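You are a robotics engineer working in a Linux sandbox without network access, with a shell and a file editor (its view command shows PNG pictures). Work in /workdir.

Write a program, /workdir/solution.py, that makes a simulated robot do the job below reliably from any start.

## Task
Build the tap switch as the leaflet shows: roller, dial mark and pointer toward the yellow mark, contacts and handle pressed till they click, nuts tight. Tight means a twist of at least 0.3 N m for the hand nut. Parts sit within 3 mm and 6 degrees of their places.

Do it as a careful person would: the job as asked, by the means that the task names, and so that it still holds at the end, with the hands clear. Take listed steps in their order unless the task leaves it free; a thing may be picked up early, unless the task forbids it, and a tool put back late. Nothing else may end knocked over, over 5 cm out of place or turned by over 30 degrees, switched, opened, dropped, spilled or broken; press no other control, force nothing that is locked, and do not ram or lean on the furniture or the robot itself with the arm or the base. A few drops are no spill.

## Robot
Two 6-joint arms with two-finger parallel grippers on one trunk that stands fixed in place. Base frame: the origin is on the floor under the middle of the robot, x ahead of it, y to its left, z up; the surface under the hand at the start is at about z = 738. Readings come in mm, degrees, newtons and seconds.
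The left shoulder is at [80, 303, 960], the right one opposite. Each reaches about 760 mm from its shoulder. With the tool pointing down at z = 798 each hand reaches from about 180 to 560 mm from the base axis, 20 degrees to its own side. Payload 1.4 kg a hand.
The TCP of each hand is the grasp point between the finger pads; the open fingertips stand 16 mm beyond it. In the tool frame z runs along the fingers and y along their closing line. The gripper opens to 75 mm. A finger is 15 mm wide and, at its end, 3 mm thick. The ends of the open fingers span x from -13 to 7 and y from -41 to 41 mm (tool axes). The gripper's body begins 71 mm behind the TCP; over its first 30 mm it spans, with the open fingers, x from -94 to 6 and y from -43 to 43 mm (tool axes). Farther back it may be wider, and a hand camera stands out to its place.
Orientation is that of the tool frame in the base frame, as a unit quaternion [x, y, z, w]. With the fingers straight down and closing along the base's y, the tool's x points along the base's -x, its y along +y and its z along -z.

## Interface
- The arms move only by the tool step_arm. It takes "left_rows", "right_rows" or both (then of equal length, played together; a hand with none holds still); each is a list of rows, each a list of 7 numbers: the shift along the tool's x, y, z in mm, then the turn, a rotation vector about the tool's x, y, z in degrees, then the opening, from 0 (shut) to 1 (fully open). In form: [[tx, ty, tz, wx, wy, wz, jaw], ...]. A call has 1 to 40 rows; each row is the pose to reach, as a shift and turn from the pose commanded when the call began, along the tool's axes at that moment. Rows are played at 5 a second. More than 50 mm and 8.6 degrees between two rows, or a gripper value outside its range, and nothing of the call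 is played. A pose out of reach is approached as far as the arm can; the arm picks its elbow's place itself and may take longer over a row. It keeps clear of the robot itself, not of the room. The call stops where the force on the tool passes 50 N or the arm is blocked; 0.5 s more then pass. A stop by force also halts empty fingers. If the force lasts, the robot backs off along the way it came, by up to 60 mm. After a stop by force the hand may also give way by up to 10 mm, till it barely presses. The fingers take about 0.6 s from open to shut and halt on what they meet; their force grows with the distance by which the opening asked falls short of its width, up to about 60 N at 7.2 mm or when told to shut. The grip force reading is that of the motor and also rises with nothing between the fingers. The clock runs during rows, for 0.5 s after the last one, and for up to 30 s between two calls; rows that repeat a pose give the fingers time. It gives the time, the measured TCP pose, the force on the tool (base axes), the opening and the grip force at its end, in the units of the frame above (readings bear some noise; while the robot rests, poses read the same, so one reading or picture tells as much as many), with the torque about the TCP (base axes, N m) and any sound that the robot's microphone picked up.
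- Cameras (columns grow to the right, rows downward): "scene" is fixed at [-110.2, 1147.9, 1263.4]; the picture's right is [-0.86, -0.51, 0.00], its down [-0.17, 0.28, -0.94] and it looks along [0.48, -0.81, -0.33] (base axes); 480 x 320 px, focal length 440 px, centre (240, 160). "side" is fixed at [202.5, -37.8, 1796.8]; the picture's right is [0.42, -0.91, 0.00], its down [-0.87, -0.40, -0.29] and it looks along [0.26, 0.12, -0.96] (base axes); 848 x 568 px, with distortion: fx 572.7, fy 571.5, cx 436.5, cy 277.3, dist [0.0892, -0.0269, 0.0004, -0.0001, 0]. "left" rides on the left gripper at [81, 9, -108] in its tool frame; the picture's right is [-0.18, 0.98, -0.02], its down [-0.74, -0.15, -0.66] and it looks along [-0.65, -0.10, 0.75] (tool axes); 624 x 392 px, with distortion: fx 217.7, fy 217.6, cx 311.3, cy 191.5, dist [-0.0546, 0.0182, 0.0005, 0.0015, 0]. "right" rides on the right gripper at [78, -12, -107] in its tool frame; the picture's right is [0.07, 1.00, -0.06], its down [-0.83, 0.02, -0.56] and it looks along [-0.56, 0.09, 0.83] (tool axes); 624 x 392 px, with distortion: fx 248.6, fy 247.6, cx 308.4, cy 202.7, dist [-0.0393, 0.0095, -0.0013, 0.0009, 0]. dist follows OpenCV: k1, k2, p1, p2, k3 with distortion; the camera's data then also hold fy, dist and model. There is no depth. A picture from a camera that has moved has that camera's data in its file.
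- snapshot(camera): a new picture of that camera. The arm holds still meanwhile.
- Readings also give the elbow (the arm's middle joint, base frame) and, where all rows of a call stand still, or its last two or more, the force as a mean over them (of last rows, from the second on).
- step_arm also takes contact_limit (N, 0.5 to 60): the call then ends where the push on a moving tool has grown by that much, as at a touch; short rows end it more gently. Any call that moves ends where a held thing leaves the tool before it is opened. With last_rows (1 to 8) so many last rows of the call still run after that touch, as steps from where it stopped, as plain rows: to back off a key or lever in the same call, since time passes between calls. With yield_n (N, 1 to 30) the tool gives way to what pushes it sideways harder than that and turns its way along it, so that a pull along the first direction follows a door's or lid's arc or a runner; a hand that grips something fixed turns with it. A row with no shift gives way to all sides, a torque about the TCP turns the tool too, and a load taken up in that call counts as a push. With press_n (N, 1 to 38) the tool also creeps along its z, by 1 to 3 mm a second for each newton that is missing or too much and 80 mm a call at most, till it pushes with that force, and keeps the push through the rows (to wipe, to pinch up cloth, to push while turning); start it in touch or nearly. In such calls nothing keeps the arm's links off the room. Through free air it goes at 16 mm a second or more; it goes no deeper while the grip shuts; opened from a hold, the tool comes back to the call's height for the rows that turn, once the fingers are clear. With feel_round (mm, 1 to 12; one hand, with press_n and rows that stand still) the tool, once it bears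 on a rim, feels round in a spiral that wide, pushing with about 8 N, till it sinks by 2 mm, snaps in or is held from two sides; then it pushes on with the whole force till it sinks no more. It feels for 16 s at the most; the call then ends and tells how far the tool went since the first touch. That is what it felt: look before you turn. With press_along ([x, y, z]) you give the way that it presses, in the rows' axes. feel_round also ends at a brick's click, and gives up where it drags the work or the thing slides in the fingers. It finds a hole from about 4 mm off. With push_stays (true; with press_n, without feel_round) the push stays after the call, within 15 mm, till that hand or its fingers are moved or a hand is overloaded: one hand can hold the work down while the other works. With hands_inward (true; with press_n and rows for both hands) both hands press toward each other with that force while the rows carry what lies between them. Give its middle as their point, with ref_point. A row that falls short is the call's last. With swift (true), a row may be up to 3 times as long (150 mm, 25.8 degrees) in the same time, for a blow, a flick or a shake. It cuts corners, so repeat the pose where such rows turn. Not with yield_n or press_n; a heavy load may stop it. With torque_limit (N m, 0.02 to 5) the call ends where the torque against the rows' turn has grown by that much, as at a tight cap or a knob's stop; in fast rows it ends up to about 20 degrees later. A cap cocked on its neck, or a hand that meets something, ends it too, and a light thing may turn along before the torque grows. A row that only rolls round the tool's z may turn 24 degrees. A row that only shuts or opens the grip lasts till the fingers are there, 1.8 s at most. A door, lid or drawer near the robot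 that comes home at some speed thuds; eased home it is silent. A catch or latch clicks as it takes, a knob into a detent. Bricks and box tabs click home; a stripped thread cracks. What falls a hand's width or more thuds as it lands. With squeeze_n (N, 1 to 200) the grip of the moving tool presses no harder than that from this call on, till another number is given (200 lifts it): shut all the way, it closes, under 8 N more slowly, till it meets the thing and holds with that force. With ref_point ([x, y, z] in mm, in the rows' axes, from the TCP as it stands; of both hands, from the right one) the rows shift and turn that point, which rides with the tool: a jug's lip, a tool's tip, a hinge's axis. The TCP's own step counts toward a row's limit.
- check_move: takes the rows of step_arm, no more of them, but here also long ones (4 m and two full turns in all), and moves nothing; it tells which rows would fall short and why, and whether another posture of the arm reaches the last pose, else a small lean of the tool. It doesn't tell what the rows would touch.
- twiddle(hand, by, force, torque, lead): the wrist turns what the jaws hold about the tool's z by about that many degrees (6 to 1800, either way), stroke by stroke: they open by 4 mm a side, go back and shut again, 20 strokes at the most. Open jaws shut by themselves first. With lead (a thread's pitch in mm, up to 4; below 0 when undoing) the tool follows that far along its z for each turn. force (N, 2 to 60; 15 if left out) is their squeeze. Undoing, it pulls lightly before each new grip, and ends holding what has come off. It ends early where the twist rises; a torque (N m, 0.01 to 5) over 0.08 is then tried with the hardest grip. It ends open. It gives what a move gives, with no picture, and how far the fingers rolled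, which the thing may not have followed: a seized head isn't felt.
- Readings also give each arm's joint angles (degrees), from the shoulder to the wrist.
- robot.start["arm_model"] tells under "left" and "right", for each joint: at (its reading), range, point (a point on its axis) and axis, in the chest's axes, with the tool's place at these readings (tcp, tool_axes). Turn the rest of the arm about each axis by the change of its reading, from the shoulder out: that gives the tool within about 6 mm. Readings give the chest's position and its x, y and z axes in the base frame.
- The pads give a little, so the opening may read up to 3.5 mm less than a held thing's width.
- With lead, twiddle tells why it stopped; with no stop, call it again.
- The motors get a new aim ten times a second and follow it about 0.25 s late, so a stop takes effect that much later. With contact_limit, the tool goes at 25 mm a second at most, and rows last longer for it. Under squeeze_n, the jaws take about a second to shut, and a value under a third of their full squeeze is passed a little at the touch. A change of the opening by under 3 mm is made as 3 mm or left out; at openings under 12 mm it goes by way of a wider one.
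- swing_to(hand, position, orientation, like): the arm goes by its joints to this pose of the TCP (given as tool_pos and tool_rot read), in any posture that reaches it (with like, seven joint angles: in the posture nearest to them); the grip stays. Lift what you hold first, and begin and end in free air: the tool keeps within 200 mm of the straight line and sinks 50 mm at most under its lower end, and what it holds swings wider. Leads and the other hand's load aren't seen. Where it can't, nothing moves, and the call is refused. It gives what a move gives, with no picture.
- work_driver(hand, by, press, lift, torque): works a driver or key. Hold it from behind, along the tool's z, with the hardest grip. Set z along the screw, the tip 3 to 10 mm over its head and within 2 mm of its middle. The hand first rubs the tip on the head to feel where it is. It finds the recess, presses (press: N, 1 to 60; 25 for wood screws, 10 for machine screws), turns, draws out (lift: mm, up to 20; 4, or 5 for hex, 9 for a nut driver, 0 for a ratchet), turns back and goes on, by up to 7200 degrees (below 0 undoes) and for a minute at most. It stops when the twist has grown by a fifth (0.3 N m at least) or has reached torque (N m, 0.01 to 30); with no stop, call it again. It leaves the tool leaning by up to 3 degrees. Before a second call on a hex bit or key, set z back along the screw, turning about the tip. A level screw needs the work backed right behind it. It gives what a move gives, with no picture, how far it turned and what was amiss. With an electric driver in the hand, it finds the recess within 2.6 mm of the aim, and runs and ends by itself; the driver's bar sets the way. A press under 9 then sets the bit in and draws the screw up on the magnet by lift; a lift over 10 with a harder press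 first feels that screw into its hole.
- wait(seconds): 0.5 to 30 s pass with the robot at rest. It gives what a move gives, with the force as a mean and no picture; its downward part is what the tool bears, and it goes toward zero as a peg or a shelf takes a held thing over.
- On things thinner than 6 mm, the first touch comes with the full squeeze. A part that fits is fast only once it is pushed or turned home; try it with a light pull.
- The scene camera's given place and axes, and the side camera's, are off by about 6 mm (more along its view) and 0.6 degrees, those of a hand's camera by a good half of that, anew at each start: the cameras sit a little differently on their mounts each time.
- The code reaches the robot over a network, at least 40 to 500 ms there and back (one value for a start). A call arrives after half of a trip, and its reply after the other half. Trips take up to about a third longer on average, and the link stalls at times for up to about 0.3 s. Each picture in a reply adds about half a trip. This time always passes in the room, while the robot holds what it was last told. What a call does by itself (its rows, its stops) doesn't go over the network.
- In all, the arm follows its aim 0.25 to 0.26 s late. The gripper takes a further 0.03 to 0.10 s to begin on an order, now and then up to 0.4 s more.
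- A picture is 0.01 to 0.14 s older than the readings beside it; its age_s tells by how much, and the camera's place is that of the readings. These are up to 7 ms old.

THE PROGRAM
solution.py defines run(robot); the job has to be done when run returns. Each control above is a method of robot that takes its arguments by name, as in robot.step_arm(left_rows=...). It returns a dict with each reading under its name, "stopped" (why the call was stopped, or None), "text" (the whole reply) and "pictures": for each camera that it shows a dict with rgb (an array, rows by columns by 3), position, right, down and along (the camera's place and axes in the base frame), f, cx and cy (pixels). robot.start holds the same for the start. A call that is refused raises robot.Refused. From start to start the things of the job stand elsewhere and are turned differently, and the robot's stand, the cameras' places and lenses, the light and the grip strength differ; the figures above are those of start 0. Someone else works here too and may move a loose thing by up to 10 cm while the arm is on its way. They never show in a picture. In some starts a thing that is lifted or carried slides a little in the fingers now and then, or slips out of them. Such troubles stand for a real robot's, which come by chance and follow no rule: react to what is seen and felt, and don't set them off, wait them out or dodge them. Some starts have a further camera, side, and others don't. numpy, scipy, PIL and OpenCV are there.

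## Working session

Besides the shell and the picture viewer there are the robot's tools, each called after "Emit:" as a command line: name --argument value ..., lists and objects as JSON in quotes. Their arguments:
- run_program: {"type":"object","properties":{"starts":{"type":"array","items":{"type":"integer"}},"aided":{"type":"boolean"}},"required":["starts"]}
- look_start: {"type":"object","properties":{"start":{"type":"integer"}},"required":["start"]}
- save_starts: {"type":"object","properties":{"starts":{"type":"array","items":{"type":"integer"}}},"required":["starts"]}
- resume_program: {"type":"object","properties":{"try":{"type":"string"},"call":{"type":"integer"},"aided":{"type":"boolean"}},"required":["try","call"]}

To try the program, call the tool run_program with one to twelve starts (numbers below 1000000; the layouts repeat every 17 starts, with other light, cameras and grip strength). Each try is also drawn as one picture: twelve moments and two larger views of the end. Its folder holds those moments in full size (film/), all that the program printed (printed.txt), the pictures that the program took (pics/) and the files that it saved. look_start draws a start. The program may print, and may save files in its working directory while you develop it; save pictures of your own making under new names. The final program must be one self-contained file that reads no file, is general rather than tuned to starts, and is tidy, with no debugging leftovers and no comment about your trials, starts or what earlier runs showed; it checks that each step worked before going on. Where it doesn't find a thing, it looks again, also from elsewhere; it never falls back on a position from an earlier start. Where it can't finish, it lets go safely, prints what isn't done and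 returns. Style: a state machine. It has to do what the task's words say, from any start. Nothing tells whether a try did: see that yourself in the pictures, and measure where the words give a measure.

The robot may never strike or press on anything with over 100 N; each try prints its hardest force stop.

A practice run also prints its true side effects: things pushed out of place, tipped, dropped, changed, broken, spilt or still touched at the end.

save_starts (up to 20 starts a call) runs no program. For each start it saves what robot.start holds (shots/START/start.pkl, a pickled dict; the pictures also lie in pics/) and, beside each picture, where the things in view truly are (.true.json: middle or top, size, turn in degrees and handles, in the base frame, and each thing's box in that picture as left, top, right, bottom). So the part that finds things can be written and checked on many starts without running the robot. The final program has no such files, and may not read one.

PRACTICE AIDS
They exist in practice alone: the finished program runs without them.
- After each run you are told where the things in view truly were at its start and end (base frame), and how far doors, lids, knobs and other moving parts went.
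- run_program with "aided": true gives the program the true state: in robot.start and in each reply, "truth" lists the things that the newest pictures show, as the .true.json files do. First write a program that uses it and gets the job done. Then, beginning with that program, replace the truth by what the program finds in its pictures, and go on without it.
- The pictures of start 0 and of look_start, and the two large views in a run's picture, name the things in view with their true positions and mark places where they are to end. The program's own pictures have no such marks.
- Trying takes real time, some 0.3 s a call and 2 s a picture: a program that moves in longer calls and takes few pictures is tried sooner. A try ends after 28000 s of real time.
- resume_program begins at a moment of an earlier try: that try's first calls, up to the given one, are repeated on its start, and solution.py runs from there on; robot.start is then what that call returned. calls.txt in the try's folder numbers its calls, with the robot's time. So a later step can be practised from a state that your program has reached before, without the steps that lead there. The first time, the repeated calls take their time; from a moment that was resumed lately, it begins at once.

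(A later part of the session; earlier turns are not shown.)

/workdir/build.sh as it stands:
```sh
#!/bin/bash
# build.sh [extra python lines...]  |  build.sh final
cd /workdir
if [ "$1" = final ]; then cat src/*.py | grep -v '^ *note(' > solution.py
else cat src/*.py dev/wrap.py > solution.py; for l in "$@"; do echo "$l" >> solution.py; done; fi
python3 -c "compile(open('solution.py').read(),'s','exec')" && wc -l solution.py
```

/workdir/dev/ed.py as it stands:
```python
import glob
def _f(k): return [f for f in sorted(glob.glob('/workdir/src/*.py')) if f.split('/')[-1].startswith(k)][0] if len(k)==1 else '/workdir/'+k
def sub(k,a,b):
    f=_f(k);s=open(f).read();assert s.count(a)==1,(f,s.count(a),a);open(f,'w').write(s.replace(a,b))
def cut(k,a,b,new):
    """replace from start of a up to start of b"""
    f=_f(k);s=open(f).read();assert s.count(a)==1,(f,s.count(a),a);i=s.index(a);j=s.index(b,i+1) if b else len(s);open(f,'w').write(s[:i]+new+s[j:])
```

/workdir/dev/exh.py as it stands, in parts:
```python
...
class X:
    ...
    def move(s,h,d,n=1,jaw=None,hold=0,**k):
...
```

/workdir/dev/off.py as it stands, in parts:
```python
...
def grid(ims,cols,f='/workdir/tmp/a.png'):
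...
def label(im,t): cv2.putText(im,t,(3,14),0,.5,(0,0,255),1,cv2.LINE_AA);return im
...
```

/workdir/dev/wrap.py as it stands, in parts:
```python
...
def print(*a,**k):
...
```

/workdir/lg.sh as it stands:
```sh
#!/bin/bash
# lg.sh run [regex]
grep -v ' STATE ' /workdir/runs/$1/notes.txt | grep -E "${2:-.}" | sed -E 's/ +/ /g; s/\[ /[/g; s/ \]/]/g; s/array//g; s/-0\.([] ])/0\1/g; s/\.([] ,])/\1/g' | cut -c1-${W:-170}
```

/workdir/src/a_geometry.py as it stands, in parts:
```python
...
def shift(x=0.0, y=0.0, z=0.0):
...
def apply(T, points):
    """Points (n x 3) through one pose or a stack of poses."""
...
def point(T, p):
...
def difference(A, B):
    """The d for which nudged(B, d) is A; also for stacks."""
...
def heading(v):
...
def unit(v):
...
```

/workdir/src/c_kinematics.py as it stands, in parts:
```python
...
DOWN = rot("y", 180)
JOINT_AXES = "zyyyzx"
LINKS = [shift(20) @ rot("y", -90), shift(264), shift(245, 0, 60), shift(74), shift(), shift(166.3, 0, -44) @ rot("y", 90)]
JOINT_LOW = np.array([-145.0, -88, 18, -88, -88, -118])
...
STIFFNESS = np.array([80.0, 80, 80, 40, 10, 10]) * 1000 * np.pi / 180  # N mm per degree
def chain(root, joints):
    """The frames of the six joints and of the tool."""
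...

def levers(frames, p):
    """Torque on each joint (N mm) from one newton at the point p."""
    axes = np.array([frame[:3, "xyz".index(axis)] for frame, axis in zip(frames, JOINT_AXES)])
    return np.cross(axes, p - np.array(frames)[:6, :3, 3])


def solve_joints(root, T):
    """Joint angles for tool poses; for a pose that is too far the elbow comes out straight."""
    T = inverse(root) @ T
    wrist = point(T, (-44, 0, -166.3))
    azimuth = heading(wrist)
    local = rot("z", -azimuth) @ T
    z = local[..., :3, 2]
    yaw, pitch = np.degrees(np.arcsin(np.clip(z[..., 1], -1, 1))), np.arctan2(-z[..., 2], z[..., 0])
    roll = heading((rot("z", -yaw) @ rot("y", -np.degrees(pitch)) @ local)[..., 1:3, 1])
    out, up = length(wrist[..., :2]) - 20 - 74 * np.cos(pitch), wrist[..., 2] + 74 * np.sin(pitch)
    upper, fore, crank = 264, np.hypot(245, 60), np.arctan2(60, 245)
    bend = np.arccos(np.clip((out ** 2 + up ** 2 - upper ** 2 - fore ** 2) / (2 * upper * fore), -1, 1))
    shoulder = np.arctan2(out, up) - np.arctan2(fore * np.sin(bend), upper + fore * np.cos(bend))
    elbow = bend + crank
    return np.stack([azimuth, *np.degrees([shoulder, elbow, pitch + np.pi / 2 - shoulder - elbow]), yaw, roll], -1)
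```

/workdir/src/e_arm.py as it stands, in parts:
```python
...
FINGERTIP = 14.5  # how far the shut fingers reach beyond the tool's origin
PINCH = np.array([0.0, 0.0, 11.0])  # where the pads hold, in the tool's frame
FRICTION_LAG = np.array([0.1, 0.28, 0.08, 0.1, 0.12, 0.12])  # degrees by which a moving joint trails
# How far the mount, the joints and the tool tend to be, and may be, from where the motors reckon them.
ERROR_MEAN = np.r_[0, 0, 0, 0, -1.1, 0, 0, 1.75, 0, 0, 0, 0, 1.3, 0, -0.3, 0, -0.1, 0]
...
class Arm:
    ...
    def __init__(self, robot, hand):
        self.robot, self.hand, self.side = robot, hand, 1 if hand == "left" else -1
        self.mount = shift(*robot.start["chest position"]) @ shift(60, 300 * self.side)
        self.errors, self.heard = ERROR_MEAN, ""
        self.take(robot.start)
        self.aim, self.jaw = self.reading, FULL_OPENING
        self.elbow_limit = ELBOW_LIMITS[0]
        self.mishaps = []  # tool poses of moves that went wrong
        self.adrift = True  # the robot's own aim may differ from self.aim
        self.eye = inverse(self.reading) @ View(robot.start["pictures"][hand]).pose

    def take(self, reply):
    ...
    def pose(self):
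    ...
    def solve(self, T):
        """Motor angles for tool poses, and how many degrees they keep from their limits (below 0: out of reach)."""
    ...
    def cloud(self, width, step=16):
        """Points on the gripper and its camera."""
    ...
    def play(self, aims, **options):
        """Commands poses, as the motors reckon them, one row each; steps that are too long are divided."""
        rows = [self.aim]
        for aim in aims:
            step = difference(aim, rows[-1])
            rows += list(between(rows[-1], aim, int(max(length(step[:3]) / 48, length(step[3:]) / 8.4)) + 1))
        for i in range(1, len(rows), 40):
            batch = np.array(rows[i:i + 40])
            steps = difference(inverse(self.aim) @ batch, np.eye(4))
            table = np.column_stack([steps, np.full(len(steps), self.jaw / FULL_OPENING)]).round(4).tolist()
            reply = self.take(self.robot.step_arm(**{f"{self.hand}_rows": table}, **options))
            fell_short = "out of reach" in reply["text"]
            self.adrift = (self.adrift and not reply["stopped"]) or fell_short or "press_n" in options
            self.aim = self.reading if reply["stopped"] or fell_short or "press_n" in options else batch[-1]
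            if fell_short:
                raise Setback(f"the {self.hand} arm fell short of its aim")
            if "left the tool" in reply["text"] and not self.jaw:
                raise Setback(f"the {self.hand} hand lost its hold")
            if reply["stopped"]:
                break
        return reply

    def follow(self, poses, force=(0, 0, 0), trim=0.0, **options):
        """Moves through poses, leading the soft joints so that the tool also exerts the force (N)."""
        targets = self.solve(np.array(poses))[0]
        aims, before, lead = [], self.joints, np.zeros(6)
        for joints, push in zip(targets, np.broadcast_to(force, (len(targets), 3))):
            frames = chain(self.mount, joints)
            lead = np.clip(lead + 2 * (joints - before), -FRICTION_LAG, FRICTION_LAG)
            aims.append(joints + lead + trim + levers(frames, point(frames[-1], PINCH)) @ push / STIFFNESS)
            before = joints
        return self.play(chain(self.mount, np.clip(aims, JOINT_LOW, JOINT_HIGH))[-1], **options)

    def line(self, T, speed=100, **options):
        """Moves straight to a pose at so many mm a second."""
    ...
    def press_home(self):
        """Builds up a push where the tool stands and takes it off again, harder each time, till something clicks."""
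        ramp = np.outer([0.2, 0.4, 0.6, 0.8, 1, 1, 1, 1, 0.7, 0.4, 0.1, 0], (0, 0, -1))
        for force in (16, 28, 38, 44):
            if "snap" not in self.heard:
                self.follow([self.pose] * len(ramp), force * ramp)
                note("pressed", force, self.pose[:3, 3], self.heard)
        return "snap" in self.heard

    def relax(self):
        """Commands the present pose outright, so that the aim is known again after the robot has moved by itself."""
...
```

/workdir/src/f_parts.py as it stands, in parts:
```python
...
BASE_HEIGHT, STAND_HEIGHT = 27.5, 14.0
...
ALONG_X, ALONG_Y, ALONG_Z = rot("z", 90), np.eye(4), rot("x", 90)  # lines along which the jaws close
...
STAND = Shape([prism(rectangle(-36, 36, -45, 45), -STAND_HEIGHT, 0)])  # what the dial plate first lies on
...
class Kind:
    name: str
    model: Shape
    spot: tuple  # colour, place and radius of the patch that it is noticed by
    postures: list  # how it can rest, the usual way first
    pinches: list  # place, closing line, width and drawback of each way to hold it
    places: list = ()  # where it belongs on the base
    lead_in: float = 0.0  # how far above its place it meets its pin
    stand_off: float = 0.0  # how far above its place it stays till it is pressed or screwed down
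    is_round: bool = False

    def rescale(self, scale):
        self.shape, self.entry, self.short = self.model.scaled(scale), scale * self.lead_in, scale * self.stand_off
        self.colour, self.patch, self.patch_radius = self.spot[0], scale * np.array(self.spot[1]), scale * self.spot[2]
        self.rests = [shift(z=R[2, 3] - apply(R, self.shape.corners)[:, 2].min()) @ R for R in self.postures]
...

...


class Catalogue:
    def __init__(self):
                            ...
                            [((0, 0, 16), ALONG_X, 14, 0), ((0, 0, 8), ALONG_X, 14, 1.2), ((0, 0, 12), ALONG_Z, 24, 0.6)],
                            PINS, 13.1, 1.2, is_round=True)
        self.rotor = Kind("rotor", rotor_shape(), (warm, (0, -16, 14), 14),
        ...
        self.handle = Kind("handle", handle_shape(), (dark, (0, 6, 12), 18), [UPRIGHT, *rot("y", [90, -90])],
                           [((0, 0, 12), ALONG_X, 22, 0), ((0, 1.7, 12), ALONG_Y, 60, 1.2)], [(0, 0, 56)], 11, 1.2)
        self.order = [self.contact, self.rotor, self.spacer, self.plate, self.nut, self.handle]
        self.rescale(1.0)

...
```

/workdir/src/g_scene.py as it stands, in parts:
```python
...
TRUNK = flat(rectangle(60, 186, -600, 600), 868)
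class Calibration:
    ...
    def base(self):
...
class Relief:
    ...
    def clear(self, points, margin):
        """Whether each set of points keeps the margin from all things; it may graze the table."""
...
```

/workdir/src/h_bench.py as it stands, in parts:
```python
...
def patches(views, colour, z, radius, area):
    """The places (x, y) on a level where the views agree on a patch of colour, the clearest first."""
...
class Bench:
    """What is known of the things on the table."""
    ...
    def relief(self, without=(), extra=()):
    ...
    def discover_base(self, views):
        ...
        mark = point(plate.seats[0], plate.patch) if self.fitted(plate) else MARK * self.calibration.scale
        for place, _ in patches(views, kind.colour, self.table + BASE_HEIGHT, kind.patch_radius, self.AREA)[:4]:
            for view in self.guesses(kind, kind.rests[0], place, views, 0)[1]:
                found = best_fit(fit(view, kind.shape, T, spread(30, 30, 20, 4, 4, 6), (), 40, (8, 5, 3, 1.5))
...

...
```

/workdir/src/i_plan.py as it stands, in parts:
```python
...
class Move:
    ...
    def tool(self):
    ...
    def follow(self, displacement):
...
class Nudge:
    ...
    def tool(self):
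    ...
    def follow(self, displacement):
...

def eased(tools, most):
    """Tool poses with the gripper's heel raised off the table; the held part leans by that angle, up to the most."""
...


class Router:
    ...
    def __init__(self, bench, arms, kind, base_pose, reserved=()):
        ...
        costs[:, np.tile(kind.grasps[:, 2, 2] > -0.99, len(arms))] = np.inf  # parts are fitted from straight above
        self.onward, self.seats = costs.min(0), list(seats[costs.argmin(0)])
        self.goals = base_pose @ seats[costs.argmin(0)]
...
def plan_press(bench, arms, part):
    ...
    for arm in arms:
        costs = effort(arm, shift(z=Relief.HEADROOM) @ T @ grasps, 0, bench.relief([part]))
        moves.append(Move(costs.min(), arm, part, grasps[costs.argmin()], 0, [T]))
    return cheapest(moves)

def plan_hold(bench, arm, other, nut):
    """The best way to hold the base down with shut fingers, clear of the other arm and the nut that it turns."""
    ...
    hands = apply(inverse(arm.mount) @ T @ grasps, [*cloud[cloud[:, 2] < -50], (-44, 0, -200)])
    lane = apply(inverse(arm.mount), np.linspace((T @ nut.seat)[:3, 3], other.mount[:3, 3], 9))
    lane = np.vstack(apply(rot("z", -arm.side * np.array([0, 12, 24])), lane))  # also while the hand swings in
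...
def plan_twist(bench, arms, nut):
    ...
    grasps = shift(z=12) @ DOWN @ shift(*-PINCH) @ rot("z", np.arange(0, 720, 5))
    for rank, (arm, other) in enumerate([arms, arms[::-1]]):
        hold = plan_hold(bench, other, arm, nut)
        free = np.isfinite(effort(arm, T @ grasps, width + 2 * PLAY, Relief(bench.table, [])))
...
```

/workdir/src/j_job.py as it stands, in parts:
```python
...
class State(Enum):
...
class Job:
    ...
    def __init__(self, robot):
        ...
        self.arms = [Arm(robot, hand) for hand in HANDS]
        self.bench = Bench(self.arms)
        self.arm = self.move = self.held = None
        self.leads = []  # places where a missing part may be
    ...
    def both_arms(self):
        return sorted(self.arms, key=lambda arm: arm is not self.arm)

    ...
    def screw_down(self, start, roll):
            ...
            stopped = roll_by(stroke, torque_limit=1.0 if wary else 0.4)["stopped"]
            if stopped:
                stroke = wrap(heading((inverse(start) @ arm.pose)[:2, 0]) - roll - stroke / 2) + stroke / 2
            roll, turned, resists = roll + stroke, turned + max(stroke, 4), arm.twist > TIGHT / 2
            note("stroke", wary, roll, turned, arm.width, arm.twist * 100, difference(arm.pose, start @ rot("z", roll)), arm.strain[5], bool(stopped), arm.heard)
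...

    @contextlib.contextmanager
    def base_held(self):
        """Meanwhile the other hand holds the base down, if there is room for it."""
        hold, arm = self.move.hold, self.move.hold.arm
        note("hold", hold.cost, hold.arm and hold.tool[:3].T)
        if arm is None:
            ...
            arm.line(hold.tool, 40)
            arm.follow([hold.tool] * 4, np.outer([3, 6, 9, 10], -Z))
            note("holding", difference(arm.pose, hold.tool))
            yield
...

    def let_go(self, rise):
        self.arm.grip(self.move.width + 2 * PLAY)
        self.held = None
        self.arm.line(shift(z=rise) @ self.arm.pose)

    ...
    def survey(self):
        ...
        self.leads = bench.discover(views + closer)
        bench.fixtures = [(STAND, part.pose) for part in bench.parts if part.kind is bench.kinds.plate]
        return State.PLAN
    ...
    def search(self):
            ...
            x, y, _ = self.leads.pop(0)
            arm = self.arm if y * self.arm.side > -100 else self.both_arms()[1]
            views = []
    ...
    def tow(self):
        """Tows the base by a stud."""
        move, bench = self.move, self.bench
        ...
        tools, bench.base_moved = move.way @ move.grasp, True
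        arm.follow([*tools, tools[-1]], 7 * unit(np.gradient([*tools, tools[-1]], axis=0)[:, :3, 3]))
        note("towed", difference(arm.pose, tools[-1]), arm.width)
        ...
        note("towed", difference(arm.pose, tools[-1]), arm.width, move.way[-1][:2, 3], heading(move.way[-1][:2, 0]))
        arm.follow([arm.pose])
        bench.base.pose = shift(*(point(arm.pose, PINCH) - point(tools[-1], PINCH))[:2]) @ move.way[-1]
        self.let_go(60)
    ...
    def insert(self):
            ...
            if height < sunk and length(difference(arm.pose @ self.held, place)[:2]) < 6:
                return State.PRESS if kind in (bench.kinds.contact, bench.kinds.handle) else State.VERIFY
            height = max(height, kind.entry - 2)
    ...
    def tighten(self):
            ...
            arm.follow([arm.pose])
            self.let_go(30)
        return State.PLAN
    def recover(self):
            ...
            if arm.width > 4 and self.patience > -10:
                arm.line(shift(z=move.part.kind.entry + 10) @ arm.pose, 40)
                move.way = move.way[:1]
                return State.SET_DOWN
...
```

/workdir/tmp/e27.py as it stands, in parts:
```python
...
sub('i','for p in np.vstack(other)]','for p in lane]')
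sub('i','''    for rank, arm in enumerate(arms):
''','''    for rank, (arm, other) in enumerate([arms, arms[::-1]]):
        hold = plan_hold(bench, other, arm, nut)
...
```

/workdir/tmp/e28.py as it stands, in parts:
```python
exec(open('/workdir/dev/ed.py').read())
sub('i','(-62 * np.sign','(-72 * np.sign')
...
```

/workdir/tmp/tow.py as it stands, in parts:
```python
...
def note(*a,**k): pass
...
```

```bash
cd /workdir && cat > tmp/e29.py <<'E'
exec(open('/workdir/dev/ed.py').read())
cut('c','def levers(frames, p):','def solve_joints','''def pushing(root, joints, force):
    """The commands with which the soft joints, at each row of angles, make the fingers exert a force (N)."""
    frames = np.array(chain(root, joints))
    axes = np.array([frame[:, :3, "xyz".index(axis)] for frame, axis in zip(frames, JOINT_AXES)])
    torques = (np.cross(axes, point(frames[-1], PINCH) - frames[:6, :, :3, 3]) * force).sum(-1)
    return joints + torques.T / STIFFNESS


''')
sub('e','''PINCH = np.array([0.0, 0.0, 11.0])  # where the pads hold, in the tool's frame
''','')
sub('c','''JOINT_AXES = "zyyyzx"
''','''PINCH = np.array([0.0, 0.0, 11.0])  # where the pads hold, in the tool's frame
JOINT_AXES = "zyyyzx"
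''')
cut('e','''        aims, before, lead = [], self.joints''','''        return self.play(chain''','''        aims, lead = pushing(self.mount, targets, force) + trim, np.zeros(6)
        for aim, step in zip(aims, np.diff([self.joints, *targets], axis=0)):
            lead = np.clip(lead + 2 * step, -FRICTION_LAG, FRICTION_LAG)
            aim += lead
''')
sub('e','''        self.mishaps = []''','''        self.partner = None
        self.mishaps = []''')
cut('e','''            fell_short = "out of reach"''','''            if fell_short:''','''            fell_short, self.aim = "out of reach" in reply["text"], batch[-1]
            if reply["stopped"] or fell_short:  # both arms are then told to stay where they are
                for arm in self, self.partner:
                    arm.take(reply)
                    arm.aim, arm.adrift = arm.reading, True
''')
cut('e','''        for force in (16, 28, 38, 44):''','''        return "snap" in''','''        for force in PUSHES:
            if "snap" not in self.heard:
                with contextlib.suppress(Setback):  # near its trunk the robot may not command the whole push
                    self.follow([self.pose] * len(ramp), force * ramp)
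                self.relax()
                note("pressed", force, self.pose[:3, 3], self.heard)
''')
sub('e','''FRICTION_LAG = np''','''PUSHES = 16, 28, 38, 44  # N, tried in turn on a part that has to click
FRICTION_LAG = np''')
sub('f','''    is_round: bool = False
''','''    is_round: bool = False
    clicks: bool = False
''')
sub('f','PINS, 13.1, 1.2, is_round=True)','PINS, 13.1, 1.2, is_round=True, clicks=True)')
sub('f',''', ((0, 1.7, 12), ALONG_Y, 60, 1.2)], [(0, 0, 56)], 11, 1.2)''',''', ((0, 1.7, 12), ALONG_Y, 60, 1.2)],
                           [(0, 0, 56)], 11, 1.2, clicks=True)''')
sub('i','''def eased(tools, most):''','''def push_effort(arm, tools):
    """A hard push is commanded far beyond the tool's pose. It is awkward if that comes too near the trunk."""
    aims = chain(arm.mount, pushing(arm.mount, arm.solve(tools)[0], -PUSHES[-1] * Z))[-1]
    return np.maximum(TRUNK[:, 0].max() - apply(aims, arm.cloud(20, 30))[..., 0].min(-1), 0) / 50


def eased(tools, most):''')
sub('i','''        self.onward, self.seats = costs.min(0)''','''        for arm, own in zip(arms, np.hsplit(costs, len(arms))) if kind.clicks else ():
            own[own < np.inf] += push_effort(arm, (base_pose @ seats[:, None] @ kind.grasps)[own < np.inf])
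        self.onward, self.seats = costs.min(0)''')
sub('i','''T @ grasps, 0, bench.relief([part]))
''','''T @ grasps, 0, bench.relief([part])) + push_effort(arm, T @ grasps)
''')
sub('j','''        self.bench = Bench(self.arms)
''','''        self.arms[1].partner, self.arms[0].partner = self.arms
        self.bench = Bench(self.arms)
''')
sub('j','''        return sorted(self.arms, key=lambda arm: arm is not self.arm)''','''        return self.arm, self.arm.partner''')
sub('j','else self.both_arms()[1]','else self.arm.partner')
sub('i','def plan_hold(bench, arm, other, nut):','def plan_hold(bench, arm, nut):')
sub('i','other.mount','arm.partner.mount')
sub('i','''    for rank, (arm, other) in enumerate([arms, arms[::-1]]):
        hold = plan_hold(bench, other, arm, nut)''','''    for rank, arm in enumerate(arms):
        hold = plan_hold(bench, arm.partner, nut)''')
sub('j','''            arm.follow([hold.tool] * 4, np.outer([3, 6, 9, 10], -Z))
''','''            self.bear_down()
''')
sub('j','''    @contextlib.contextmanager
''','''    def bear_down(self):
        if self.move.hold.arm:
            self.move.hold.arm.follow([self.move.hold.tool] * 4, np.outer([3, 7, 11, 12], -Z))

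    @contextlib.contextmanager
''')
sub('j','''            if stopped:
                stroke =''','''            if stopped:
                self.bear_down()
                stroke =''')
sub('j','''    def let_go(self, rise):
''','''    def let_go(self, rise):
        if abs(self.arm.strain).max() > 1.2:
            self.arm.follow([self.arm.pose])
''')
sub('j','''            arm.follow([arm.pose])
            self.let_go(30)''','''            self.let_go(30)''')
sub('j','''        arm.follow([arm.pose])
        bench.base.pose =''','''        bench.base.pose =''')
sub('j','''State.PRESS if kind in (bench.kinds.contact, bench.kinds.handle) else''','''State.PRESS if kind.clicks else''')
sub('j','''                arm.line(shift(z=move.part.kind.entry + 10) @ arm.pose, 40)
''','''                clear = shift(z=move.part.kind.entry + 10) @ arm.pose
                arm.line(clear, 40)
                if move.seat is not None and arm.pose[2, 3] < clear[2, 3] - 12:  # it is fast on its pin
                    return State.VERIFY
''')
sub('j','''bench.fixtures = [(STAND, part.pose) for part in bench.parts if''','''bench.fixtures = bench.fixtures or [(STAND, part.pose) for part in bench.loose if''')
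sub('h','''        for place, _ in patches(views, kind.colour, self.table + BASE_HEIGHT, kind.patch_radius, self.AREA)[:4]:
''','''        places = [place for place, _ in patches(views, kind.colour, self.table + BASE_HEIGHT, kind.patch_radius, self.AREA)]
        for place in ([self.base.pose[:2, 3]] if self.base else []) + places[:4]:
''')
sub('j','note("hold", hold.cost, hold.arm and hold.tool[:3].T)','note("hold", hold.cost, hold.arm and hold.tool[:3, 2:].T.ravel())')
E
python3 tmp/e29.py; python3 tmp/p1.py 1 3 11; cat runs/02[3-6]*/notes.txt | grep 'pressed.*snap' | awk '{print $4}' | sort | uniq -c; W=140 ./lg.sh 026_start35 'towed|calibrated|PRINT' | cut -c1-100;  W=140 ./lg.sh 026_start27 'towed|calibrated|PRINT' | cut -c1-100 | head -14
```

```text
3 31 h TOW-127  TOW-138 cCcCcCccCccC ~c597>586 ccCRSsS ~p646>638 pPN (r245 1.3) N (l240 1.4) H 12s
11 32  TOW-61 cCcCccCccCccC ~c621>546 ccCrRSsS ~p573>565 pPN (l240 1.3) nN (r240 1.3) H 12s
     48 16
     57 28
      3 38
51 101s calibrated 20 18 96.9 743.7 [541.4 -12.5 -90.5] [-4.3 2.6 -1.2 -0.1 -1 -0.2 -0.1 1.6 -0.4 -0
85 174s towed [35.3 18.1 14.5 4.5 -8.3 -0.1] 7.0
86 177s towed [32.3 18 15 4.8 -8.7 0.5] 7.0 [456.4 -7.5] -35.3
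107 234s calibrated 8 8 96.9 745.3 [487.6 8.9 -52.4] [-4.7 2.5 -0.8 -0.1 -1.1 -0.3 -0.1 1.6 -0.3 -1 
112 248s towed [35.2 23.3 -1.1 3.8 -6.2 0.8] 7.2
113 250s towed [17.3 11.4 -1 2.3 -3.6 -0.8] 7.0 [404.1 27.9] -22.2
134 303s calibrated 8 8 96.9 745.7 [431.5 96.5 18.9] [-4.9 2.2 -0.7 0 -1.1 -0.2 -0.1 1.4 -0.3 -1 0.7
149 341s towed [36.4 -19.1 1.7 -5.9 -7 1.2] 6.9
150 344s towed [31.1 -19 10.1 -4.3 -7.4 0.4] 6.9 [392 32.3] -44.1
170 396s calibrated 8 8 96.9 745.1 [438.3 7.6 -43.6] [-4.9 1.9 -0.4 0 -1 -0.2 -0.1 1.4 -0.1 -1.1 0.8
175 412s towed [43.1 20.1 14.2 4.8 -8.7 -2.5] 7.2
176 415s towed [18.1 16.7 13.5 4 -5.3 1.3] 7.3 [325 0] -4.3
196 464s calibrated 8 8 96.9 745.1 [348.9 51.6 8.1] [-5 1.9 -0.1 0 -1.1 -0.2 -0.1 1.5 0 -1.3 0.8 -3.
210 497s towed [21.3 -5.7 -1.5 -2.4 -3.5 2.1] 6.9
211 499s towed [20 -5.9 -1.2 -2.3 -3.6 1.1] 6.9 [325.1 0.1] -37.7
231 545s calibrated 8 8 96.9 745.3 [349.9 -9.8 -35.4] [-5 1.8 0.5 0 -1.1 -0.2 -0.1 1.5 0 -1.3 0.7 -3
633 1419s PRINT INSERT: the right hand lost its hold
51 95s calibrated 20 17 107.1 739.4 [653.8 -51.2 -103.8] [-2 2.8 1.3 0.3 -1.2 0 0 2 0.1 -1.5 -2.5 -4
81 156s PRINT SET_DOWN: the right hand lost its hold
122 253s PRINT TOW: the right hand lost its hold
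137 289s calibrated 6 6 107.1 738.9 [513.4 -60.2 -153.9] [-1.7 3.1 0.9 0.3 -1.1 0 0 1.8 0.1 -1.3 -2.
143 312s towed [14.9 7.9 -12.5 3 -2 0.5] 7.6
144 313s towed [-1.9 2.1 -10.4 -0.2 -0.1 0.4] 7.6 [410.1 -53.2] -178.3
164 365s calibrated 8 8 107.1 739.9 [411.4 -60.8 173.9] [-2.1 2.7 2.8 0.3 -1 0 0 1.8 0.2 -1.4 -2.6 -
170 390s towed [7.8 -4.7 -7 -0.3 -0.6 0] 7.8
171 392s towed [5.4 -2.6 -6.2 -0.5 -0.9 -0.3] 8.0 [325 0] 151.2
191 448s calibrated 8 8 107.0 742.4 [333.6 -5.5 147.6] [-1.7 2.6 1.2 0.3 -1.1 0 0 1.5 -0.1 -1 -2.6 -
303 662s PRINT SET_DOWN: the left hand lost its hold
457 963s PRINT INSERT: the right hand lost its hold
584 1306s PRINT TIGHTEN: the fingers missed the hand nut
595 1329s PRINT TIGHTEN: the fingers missed the hand nut
```

```bash
cd /workdir && cat > tmp/e30.py <<'E'
exec(open('/workdir/dev/ed.py').read())
cut('j','''        arm.follow([*tools, tools[-1]], 7 *''','''        bench.base.pose = shift''','''        pull, ways = 7.0, unit(np.gradient(point(tools, PINCH), axis=0))
        for leg in np.array_split(range(len(tools)), len(tools) // 3):
            arm.follow(tools[leg], pull * ways[leg])
            lag = point(tools[leg[-1]] - arm.pose, PINCH) @ ways[leg[-1]]
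            pull = np.clip(pull + 0.22 * lag, 2, 20)
        note("towed", pull, difference(arm.pose, tools[-1]), arm.width, move.way[-1][:2, 3], heading(move.way[-1][:2, 0]))
''')
sub('j','"""Tows the base by a stud."""','"""Tows the base by a stud, pulling as hard as its friction turns out to demand."""')
E
python3 tmp/e30.py; ./build.sh "STOP=lambda job: job.patience<40"
```

```text
1880 solution.py
```

Emit:
run_program --starts '[42,20,28,52,51,61,31,32]'

```text
start 42: the program ran to its end; ended at 1309 s after 600 calls; force stops 0; side effects: none; picture: runs/028_start42/film.png
truly, at the start (base frame, mm): tap switch base middle [551.0, 75.0, 782.0], turned -74.0 degrees; rotor middle [443.0, 299.0, 771.0], turned 127.0 degrees; spacer middle [351.0, 31.0, 760.0], turned 36.0 degrees; spacer middle [508.0, 510.0, 760.0], turned -125.0 degrees; dial plate middle [604.0, -147.0, 757.0], turned -104.0 degrees; fixed contact middle [455.0, 467.0, 746.0], turned 36.0 degrees; fixed contact middle [461.0, -69.0, 746.0], turned 106.0 degrees; fixed contact middle [385.0, 174.0, 746.0], turned -174.0 degrees; fixed contact middle [439.0, 376.0, 746.0], turned -55.0 degrees; fixed contact middle [383.0, -204.0, 746.0], turned 93.0 degrees; fixed contact middle [596.0, 290.0, 746.0], turned 75.0 degrees; hand nut middle [466.0, 405.0, 748.0], turned 178.0 degrees; hand nut middle [511.0, 401.0, 748.0], turned -95.0 degrees; pointer handle middle [744.0, -101.0, 751.0], turned -152.0 degrees
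truly, at the end (base frame, mm): tap switch base middle [325.0, 1.0, 782.0], turned -143.0 degrees; rotor middle [318.0, 10.0, 796.0], turned -142.0 degrees; spacer middle [381.0, 42.0, 785.0], turned -20.0 degrees; spacer middle [271.0, -41.0, 785.0], turned 145.0 degrees; dial plate middle [326.0, 1.0, 809.0], turned -143.0 degrees; fixed contact middle [321.0, 34.0, 776.0], turned 32.0 degrees; fixed contact middle [299.0, -19.0, 776.0], turned 49.0 degrees; fixed contact middle [356.0, -12.0, 776.0], turned 74.0 degrees; fixed contact middle [295.0, 14.0, 776.0], turned -67.0 degrees; fixed contact middle [330.0, -32.0, 776.0], turned -53.0 degrees; fixed contact middle [352.0, 21.0, 776.0], turned 51.0 degrees; hand nut middle [380.0, 43.0, 821.0], turned 107.0 degrees; hand nut middle [271.0, -41.0, 821.0], turned 146.0 degrees; pointer handle middle [327.0, -1.0, 827.0], turned -143.0 degrees

start 20: the program ran to its end; ended at 1604 s after 683 calls; force stops 0; side effects: none; picture: runs/028_start20/film.png
truly, at the start (base frame, mm): tap switch base middle [576.0, 246.0, 776.0], turned -92.0 degrees; rotor middle [482.0, 408.0, 764.0], turned 97.0 degrees; spacer middle [614.0, 382.0, 752.0], turned -177.0 degrees; spacer middle [499.0, -73.0, 752.0], turned 135.0 degrees; dial plate middle [687.0, -111.0, 749.0], turned -87.0 degrees; fixed contact middle [568.0, -187.0, 738.0], turned 70.0 degrees; fixed contact middle [469.0, 359.0, 738.0], turned 55.0 degrees; fixed contact middle [655.0, 420.0, 738.0], turned -37.0 degrees; fixed contact middle [610.0, -66.0, 738.0], turned 10.0 degrees; fixed contact middle [531.0, 397.0, 738.0], turned -85.0 degrees; fixed contact middle [504.0, -200.0, 738.0], turned -55.0 degrees; hand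 nut middle [520.0, 443.0, 740.0], turned 66.0 degrees; hand nut middle [395.0, 407.0, 740.0], turned 166.0 degrees; pointer handle middle [380.0, 72.0, 743.0], turned 56.0 degrees
truly, at the end (base frame, mm): tap switch base middle [320.0, -2.0, 776.0], turned -138.0 degrees; rotor middle [312.0, 8.0, 790.0], turned -139.0 degrees; spacer middle [374.0, 45.0, 779.0], turned -141.0 degrees; spacer middle [267.0, -49.0, 779.0], turned 175.0 degrees; dial plate middle [320.0, -3.0, 804.0], turned -139.0 degrees; fixed contact middle [327.0, -36.0, 769.0], turned -71.0 degrees; fixed contact middle [353.0, -13.0, 769.0], turned -147.0 degrees; fixed contact middle [287.0, 9.0, 769.0], turned -83.0 degrees; fixed contact middle [294.0, -25.0, 769.0], turned -11.0 degrees; fixed contact middle [313.0, 32.0, 769.0], turned 12.0 degrees; fixed contact middle [346.0, 21.0, 769.0], turned 63.0 degrees; hand nut middle [267.0, -49.0, 816.0], turned -133.0 degrees; hand nut middle [374.0, 46.0, 816.0], turned -85.0 degrees; pointer handle middle [321.0, -3.0, 822.0], turned -138.0 degrees
INSERT: the left hand lost its hold
PICK_UP: the fingers missed the contact

start 28: the program ran to its end; ended at 1320 s after 561 calls; force stops 0; side effects: none; picture: runs/028_start28/film.png
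truly, at the start (base frame, mm): tap switch base middle [404.0, -116.0, 781.0], turned -4.0 degrees; rotor middle [563.0, 29.0, 768.0], turned -110.0 degrees; spacer middle [407.0, 170.0, 756.0], turned 95.0 degrees; spacer middle [590.0, 115.0, 756.0], turned 161.0 degrees; dial plate middle [640.0, -328.0, 750.0], turned -89.0 degrees; fixed contact middle [384.0, -291.0, 740.0], turned 42.0 degrees; fixed contact middle [535.0, 202.0, 740.0], turned -23.0 degrees; fixed contact middle [390.0, 221.0, 740.0], turned -168.0 degrees; fixed contact middle [584.0, -107.0, 740.0], turned -17.0 degrees; fixed contact middle [380.0, -395.0, 740.0], turned 48.0 degrees; fixed contact middle [625.0, -28.0, 740.0], turned -151.0 degrees; hand nut middle [408.0, 99.0, 742.0], turned -44.0 degrees; hand nut middle [561.0, 76.0, 742.0], turned -157.0 degrees; pointer handle middle [526.0, -286.0, 745.0], turned 25.0 degrees
truly, at the end (base frame, mm): tap switch base middle [317.0, -4.0, 781.0], turned -66.0 degrees; rotor middle [305.0, -10.0, 797.0], turned -66.0 degrees; spacer middle [285.0, 68.0, 784.0], turned 80.0 degrees; spacer middle [350.0, -76.0, 784.0], turned -11.0 degrees; dial plate middle [317.0, -4.0, 812.0], turned -66.0 degrees; fixed contact middle [333.0, -39.0, 774.0], turned 86.0 degrees; fixed contact middle [279.0, 0.0, 774.0], turned 45.0 degrees; fixed contact middle [302.0, 31.0, 774.0], turned -123.0 degrees; fixed contact middle [340.0, 27.0, 774.0], turned -10.0 degrees; fixed contact middle [356.0, -8.0, 774.0], turned 100.0 degrees; fixed contact middle [295.0, -35.0, 774.0], turned 87.0 degrees; hand nut middle [285.0, 68.0, 826.0], turned 154.0 degrees; hand nut middle [349.0, -76.0, 826.0], turned 155.0 degrees; pointer handle middle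 [319.0, -3.0, 833.0], turned -66.0 degrees

start 52: the program ran to its end; ended at 1364 s after 623 calls; force stops 0; side effects: none; picture: runs/028_start52/film.png
truly, at the start (base frame, mm): tap switch base middle [540.0, -12.0, 793.0], turned -91.0 degrees; rotor middle [528.0, 187.0, 780.0], turned 167.0 degrees; spacer middle [382.0, 35.0, 769.0], turned -157.0 degrees; spacer middle [605.0, 271.0, 769.0], turned 79.0 degrees; dial plate middle [652.0, -269.0, 766.0], turned -84.0 degrees; fixed contact middle [613.0, 102.0, 755.0], turned 141.0 degrees; fixed contact middle [317.0, 227.0, 755.0], turned 0.0 degrees; fixed contact middle [431.0, 171.0, 755.0], turned -30.0 degrees; fixed contact middle [693.0, 97.0, 755.0], turned 146.0 degrees; fixed contact middle [547.0, 125.0, 755.0], turned -4.0 degrees; fixed contact middle [484.0, 240.0, 755.0], turned 3.0 degrees; hand nut middle [553.0, -248.0, 757.0], turned 156.0 degrees; hand nut middle [422.0, -99.0, 757.0], turned 15.0 degrees; pointer handle middle [381.0, -22.0, 760.0], turned -166.0 degrees
truly, at the end (base frame, mm): tap switch base middle [329.0, -7.0, 793.0], turned -1.0 degrees; rotor middle [328.0, -20.0, 807.0], turned -2.0 degrees; spacer middle [258.0, -6.0, 795.0], turned 21.0 degrees; spacer middle [401.0, -9.0, 795.0], turned 128.0 degrees; dial plate middle [329.0, -7.0, 821.0], turned -1.0 degrees; fixed contact middle [346.0, -38.0, 786.0], turned -89.0 degrees; fixed contact middle [294.0, -7.0, 786.0], turned 14.0 degrees; fixed contact middle [347.0, 23.0, 786.0], turned 87.0 degrees; fixed contact middle [364.0, -8.0, 786.0], turned 93.0 degrees; fixed contact middle [312.0, 23.0, 786.0], turned 62.0 degrees; fixed contact middle [311.0, -37.0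, 786.0], turned 69.0 degrees; hand nut middle [401.0, -8.0, 833.0], turned 155.0 degrees; hand nut middle [257.0, -6.0, 833.0], turned -77.0 degrees; pointer handle middle [329.0, -5.0, 839.0], turned -1.0 degrees
PICK_UP: the fingers missed the hand nut

start 51: the program ran to its end; ended at 1394 s after 638 calls; force stops 0; side effects: none; picture: runs/028_start51/film.png
truly, at the start (base frame, mm): tap switch base middle [348.0, 56.0, 788.0], turned -5.0 degrees; rotor middle [444.0, 317.0, 774.0], turned 35.0 degrees; spacer middle [474.0, 206.0, 762.0], turned 33.0 degrees; spacer middle [651.0, 394.0, 762.0], turned -96.0 degrees; dial plate middle [620.0, -209.0, 757.0], turned -87.0 degrees; fixed contact middle [512.0, 30.0, 746.0], turned -24.0 degrees; fixed contact middle [593.0, 98.0, 746.0], turned 93.0 degrees; fixed contact middle [496.0, 265.0, 746.0], turned 99.0 degrees; fixed contact middle [761.0, -179.0, 746.0], turned 177.0 degrees; fixed contact middle [378.0, 303.0, 746.0], turned -84.0 degrees; fixed contact middle [445.0, 252.0, 746.0], turned 118.0 degrees; hand nut middle [316.0, -211.0, 748.0], turned -130.0 degrees; hand nut middle [478.0, 472.0, 748.0], turned 45.0 degrees; pointer handle middle [410.0, -286.0, 751.0], turned -3.0 degrees
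truly, at the end (base frame, mm): tap switch base middle [305.0, 12.0, 788.0], turned 32.0 degrees; rotor middle [312.0, 1.0, 803.0], turned 32.0 degrees; spacer middle [237.0, -30.0, 791.0], turned 22.0 degrees; spacer middle [372.0, 55.0, 791.0], turned -64.0 degrees; dial plate middle [305.0, 12.0, 819.0], turned 32.0 degrees; fixed contact middle [307.0, -26.0, 780.0], turned -51.0 degrees; fixed contact middle [338.0, 33.0, 780.0], turned -97.0 degrees; fixed contact middle [273.0, -8.0, 780.0], turned 36.0 degrees; fixed contact middle [339.0, -6.0, 780.0], turned 44.0 degrees; fixed contact middle [304.0, 51.0, 780.0], turned 20.0 degrees; fixed contact middle [271.0, 30.0, 780.0], turned 46.0 degrees; hand nut middle [238.0, -30.0, 833.0], turned 103.0 degrees; hand nut middle [372.0, 55.0, 833.0], turned -51.0 degrees; pointer handle middle [304.0, 14.0, 839.0], turned 32.0 degrees

start 61: the program ran to its end; ended at 1434 s after 616 calls; force stops 0; side effects: none; picture: runs/028_start61/film.png
truly, at the start (base frame, mm): tap switch base middle [652.0, -41.0, 793.0], turned -103.0 degrees; rotor middle [582.0, 204.0, 779.0], turned 9.0 degrees; spacer middle [444.0, -332.0, 767.0], turned -2.0 degrees; spacer middle [491.0, 209.0, 767.0], turned -126.0 degrees; dial plate middle [702.0, -303.0, 762.0], turned -77.0 degrees; fixed contact middle [490.0, -106.0, 751.0], turned -25.0 degrees; fixed contact middle [435.0, -180.0, 751.0], turned 19.0 degrees; fixed contact middle [616.0, 162.0, 751.0], turned 113.0 degrees; fixed contact middle [719.0, 131.0, 751.0], turned -155.0 degrees; fixed contact middle [396.0, -391.0, 751.0], turned -94.0 degrees; fixed contact middle [540.0, 28.0, 751.0], turned 173.0 degrees; hand nut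 middle [463.0, 95.0, 753.0], turned -34.0 degrees; hand nut middle [479.0, 257.0, 753.0], turned -141.0 degrees; pointer handle middle [567.0, -341.0, 756.0], turned 65.0 degrees
truly, at the end (base frame, mm): tap switch base middle [329.0, 14.0, 793.0], turned 157.0 degrees; rotor middle [334.0, 26.0, 808.0], turned 158.0 degrees; spacer middle [403.0, -18.0, 796.0], turned -168.0 degrees; spacer middle [255.0, 45.0, 796.0], turned -137.0 degrees; dial plate middle [328.0, 14.0, 824.0], turned 157.0 degrees; fixed contact middle [334.0, -25.0, 785.0], turned -23.0 degrees; fixed contact middle [325.0, 52.0, 785.0], turned 161.0 degrees; fixed contact middle [360.0, 37.0, 785.0], turned 165.0 degrees; fixed contact middle [365.0, -1.0, 785.0], turned 57.0 degrees; fixed contact middle [299.0, -10.0, 785.0], turned 48.0 degrees; fixed contact middle [294.0, 29.0, 785.0], turned 37.0 degrees; hand nut middle [256.0, 45.0, 838.0], turned 116.0 degrees; hand nut middle [403.0, -17.0, 838.0], turned -56.0 degrees; pointer handle middle [328.0, 12.0, 844.0], turned 157.0 degrees
TOW: the right hand lost its hold

start 31: the program ran to its end; ended at 1232 s after 551 calls; force stops 0; side effects: none; picture: runs/028_start31/film.png
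truly, at the start (base frame, mm): tap switch base middle [447.0, -28.0, 781.0], turned -178.0 degrees; rotor middle [433.0, 164.0, 769.0], turned 95.0 degrees; spacer middle [293.0, 233.0, 757.0], turned 177.0 degrees; spacer middle [675.0, 9.0, 757.0], turned -86.0 degrees; dial plate middle [647.0, -255.0, 754.0], turned -100.0 degrees; fixed contact middle [630.0, -93.0, 743.0], turned 133.0 degrees; fixed contact middle [430.0, 294.0, 743.0], turned -6.0 degrees; fixed contact middle [524.0, 123.0, 743.0], turned 126.0 degrees; fixed contact middle [630.0, 168.0, 743.0], turned -158.0 degrees; fixed contact middle [626.0, 12.0, 743.0], turned 86.0 degrees; fixed contact middle [521.0, 415.0, 743.0], turned 49.0 degrees; hand nut middle [465.0, -206.0, 745.0], turned 30.0 degrees; hand nut middle [375.0, -375.0, 745.0], turned -25.0 degrees; pointer handle middle [521.0, -202.0, 748.0], turned 178.0 degrees
truly, at the end (base frame, mm): tap switch base middle [342.0, 11.0, 781.0], turned 160.0 degrees; rotor middle [346.0, 23.0, 795.0], turned 160.0 degrees; spacer middle [273.0, 36.0, 784.0], turned 158.0 degrees; spacer middle [410.0, -14.0, 784.0], turned -162.0 degrees; dial plate middle [342.0, 11.0, 809.0], turned 161.0 degrees; fixed contact middle [375.0, -1.0, 774.0], turned -10.0 degrees; fixed contact middle [368.0, 33.0, 774.0], turned -144.0 degrees; fixed contact middle [309.0, 23.0, 774.0], turned 51.0 degrees; fixed contact middle [335.0, 45.0, 774.0], turned 38.0 degrees; fixed contact middle [348.0, -24.0, 774.0], turned 69.0 degrees; fixed contact middle [315.0, -12.0, 774.0], turned -24.0 degrees; hand nut middle [274.0, 35.0, 822.0], turned -16.0 degrees; hand nut middle [410.0, -14.0, 822.0], turned -70.0 degrees; pointer handle middle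 [341.0, 9.0, 828.0], turned 160.0 degrees

start 32: the program ran to its end; ended at 1363 s after 596 calls; force stops 0; side effects: none; picture: runs/028_start32/film.png
truly, at the start (base frame, mm): tap switch base middle [567.0, -27.0, 790.0], turned 51.0 degrees; rotor middle [451.0, 252.0, 778.0], turned -140.0 degrees; spacer middle [360.0, 90.0, 767.0], turned -174.0 degrees; spacer middle [459.0, -308.0, 767.0], turned 111.0 degrees; dial plate middle [632.0, -250.0, 763.0], turned -87.0 degrees; fixed contact middle [513.0, 178.0, 752.0], turned -87.0 degrees; fixed contact middle [353.0, 44.0, 752.0], turned 142.0 degrees; fixed contact middle [539.0, -257.0, 752.0], turned -59.0 degrees; fixed contact middle [581.0, 223.0, 752.0], turned 107.0 degrees; fixed contact middle [398.0, 197.0, 752.0], turned -43.0 degrees; fixed contact middle [732.0, 330.0, 752.0], turned -143.0 degrees; hand nut middle [555.0, 265.0, 754.0], turned -175.0 degrees; hand nut middle [641.0, 254.0, 754.0], turned 106.0 degrees; pointer handle middle [440.0, -186.0, 757.0], turned 23.0 degrees
truly, at the end (base frame, mm): tap switch base middle [338.0, 6.0, 790.0], turned -24.0 degrees; rotor middle [332.0, -5.0, 804.0], turned -26.0 degrees; spacer middle [272.0, 35.0, 793.0], turned 36.0 degrees; spacer middle [403.0, -22.0, 793.0], turned 98.0 degrees; dial plate middle [338.0, 5.0, 818.0], turned -24.0 degrees; fixed contact middle [306.0, 21.0, 783.0], turned -33.0 degrees; fixed contact middle [334.0, 41.0, 783.0], turned -158.0 degrees; fixed contact middle [366.0, 27.0, 783.0], turned 93.0 degrees; fixed contact middle [341.0, -28.0, 783.0], turned -29.0 degrees; fixed contact middle [309.0, -14.0, 783.0], turned -40.0 degrees; fixed contact middle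 [369.0, -8.0, 783.0], turned -12.0 degrees; hand nut middle [272.0, 36.0, 830.0], turned -11.0 degrees; hand nut middle [403.0, -23.0, 830.0], turned 147.0 degrees; pointer handle middle [338.0, 8.0, 836.0], turned -24.0 degrees
```

```bash
cd /workdir; python3 tmp/tw.py 028; cat > sm.sh <<'E'
#!/bin/bash
for r in /workdir/runs/$1_*; do echo -n "${r##*/} snaps $(grep -c 'heard: snap' $r/texts.txt) "; grep -o 'heard: [a-z]*' $r/texts.txt | grep -v snap | sort | uniq -c | tr '\n' ' '; grep -o 'STATE [A-Z_]*' $r/notes.txt | grep -E 'PLAN|RECOVER|SEARCH|TOW|NUDGE|INSPECT|AGAIN|SURVEY|FIND' | sort | uniq -c | awk '{printf "%s:%s ",$3,$1}'; echo -n "maxtry $(grep -o 'tried [0-9]' $r/notes.txt | sort | tail -1 | cut -c7) "; tail -1 $r/notes.txt; done
E
chmod +x sm.sh; ./sm.sh 028
```

```text
028_start20 run 5±3 strain 0.7 28/3.1 46/3.8 45/3.8 47/3.7 29/2.9 34/2.7 36/3.1 49/3.7 55/4.4 49/4.6 37/3.5
028_start20 run 9±4 strain 0.8 14/0.9 32/2.7 44/3.4 40/3.5 33/2.8 22/2.6 42/3.0 35/3.0 53/3.5 46/3.7 43/3.3 33/2.6
028_start28 run 2±2 strain 0.6 36/3.0 51/3.6 44/3.9 55/4.7 61/4.9
028_start28 run 2±2 strain 0.5 36/3.1 54/4.0 56/4.3 65/4.9
028_start31 run 4±2 strain 0.8 34/3.1 38/3.5 50/4.2 50/4.3 53/3.4 70/4.1
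028_start31 run 2±1 strain -0.1 34/2.9 44/3.6 45/3.8 53/3.1 58/3.7 66/4.3
028_start32 run 4±3 strain 0.5 29/3.2 41/3.7 50/3.9 50/4.3 55/4.2 50/4.1 41/4.0 45/3.3 41/3.2 46/4.2 64/4.6
028_start32 run 2±0 strain 0.0 34/3.0 42/3.8 48/4.0 61/4.5
028_start42 run 2±3 strain 0.6 29/2.9 34/3.2 49/3.3 48/3.4 37/2.6 28/2.4 24/2.4 32/3.1 40/3.0 57/3.2 42/2.9
028_start42 run 4±4 strain 0.5 32/2.9 39/3.5 42/3.5 37/3.5 33/3.0 27/2.7 29/3.0 37/3.7 25/2.5 38/3.2 34/2.9
028_start51 run 2±2 strain 0.7 28/3.1 58/3.7 49/4.3 60/4.8
028_start51 run -1±2 strain 0.8 29/3.1 43/3.6 47/4.2 63/4.9
028_start52 run 3±3 strain 0.3 30/3.1 48/4.1 51/4.5 54/4.2 40/3.7 38/3.3 29/3.0 39/3.8 54/4.5 54/4.4 38/3.6
028_start52 run 2±2 strain 0.3 33/3.2 48/3.9 38/4.1 53/4.7 58/4.6 50/4.3 39/3.2 26/3.0 32/2.7 41/3.4 46/4.0
028_start61 run 1±2 strain 0.2 27/3.0 58/4.1 60/4.8
028_start61 run 5±1 strain 0.4 30/3.2 51/4.1 58/4.6 65/4.9
028_start20 snaps 7 FIND_BASE:2 NUDGE:1 PLAN:42 RECOVER:2 SEARCH:4 SURVEY:1 TOW:2 maxtry 0 683 1604s cpu 47.7 MB 193
028_start28 snaps 7 FIND_BASE:1 NUDGE:1 PLAN:32 SEARCH:1 SURVEY:1 TOW:1 maxtry 0 561 1320s cpu 30.8 MB 206
028_start31 snaps 7 FIND_BASE:1 NUDGE:2 PLAN:33 SEARCH:2 SURVEY:1 TOW:1 maxtry 0 551 1232s cpu 34.0 MB 206
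028_start32 snaps 7 FIND_BASE:2 NUDGE:2 PLAN:36 SEARCH:2 SURVEY:1 TOW:2 maxtry 0 596 1363s cpu 38.6 MB 205
028_start42 snaps 7 FIND_BASE:2 NUDGE:4 PLAN:33 SEARCH:5 SURVEY:1 TOW:2 maxtry 0 600 1309s cpu 37.3 MB 207
028_start51 snaps 7 FIND_BASE:1 NUDGE:10 PLAN:40 SEARCH:10 SURVEY:1 TOW:1 maxtry 0 638 1394s cpu 42.6 MB 206
028_start52 snaps 7 FIND_BASE:2 NUDGE:2 PLAN:36 RECOVER:1 SEARCH:3 SURVEY:1 TOW:2 maxtry 0 623 1364s cpu 38.4 MB 206
028_start61 snaps 7 FIND_BASE:3 NUDGE:3 PLAN:35 RECOVER:1 SEARCH:3 SURVEY:1 TOW:3 maxtry 0 616 1434s cpu 46.9 MB 206
```

```bash
cd /workdir && cat > tmp/leaf.py <<'E'
exec(open('/workdir/dev/off.py').read())
for f in glob.glob('shots/*/pics/*.true.json'):
    j=json.load(open(f));j=j if isinstance(j,list) else j.get('things',j)
    for t in j:
        if t['name']=='leaflet': print(f,t)
ims=[]
for d in sorted(glob.glob('runs/028_*')):
    best=None
    for f in sorted(glob.glob(d+'/lk/*.pkl'),key=lambda f:int(f.split('/')[-1][:-4]))[:15]:
        m=pickle.load(open(f,'rb'))
        if abs(m['tool'][0,3]-500)<20 and m['hand']=='left': best=f
    im=cv2.imread(best[:-4]+'.png')[::-1,::-1];ims.append(label(im[:230].copy(),d[5:]))
grid(ims,2)
E
python3 tmp/leaf.py
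```

```text
shots/1012/pics/000_side.true.json {'name': 'leaflet', 'centre': [769.0, -121.0, 855.0], 'size': [390.0, 179.0, 247.0], 'yaw': -95.0, 'tilt': 0, 'foot_top_z': [732.0, 978.0], 'box': [410, -5, 697, 149]}
shots/1012/pics/000_scene.true.json {'name': 'leaflet', 'centre': [769.0, -121.0, 855.0], 'size': [390.0, 179.0, 247.0], 'yaw': -95.0, 'tilt': 0, 'foot_top_z': [732.0, 978.0], 'box': [64, 99, 210, 218]}
shots/1012/pics/000_right.true.json {'name': 'leaflet', 'centre': [769.0, -121.0, 855.0], 'size': [390.0, 179.0, 247.0], 'yaw': -95.0, 'tilt': 0, 'foot_top_z': [732.0, 978.0], 'box': [240, 237, 436, 392]}
shots/1012/pics/000_left.true.json {'name': 'leaflet', 'centre': [769.0, -121.0, 855.0], 'size': [390.0, 179.0, 247.0], 'yaw': -95.0, 'tilt': 0, 'foot_top_z': [732.0, 978.0], 'box': [-3, 249, 154, 400]}
```

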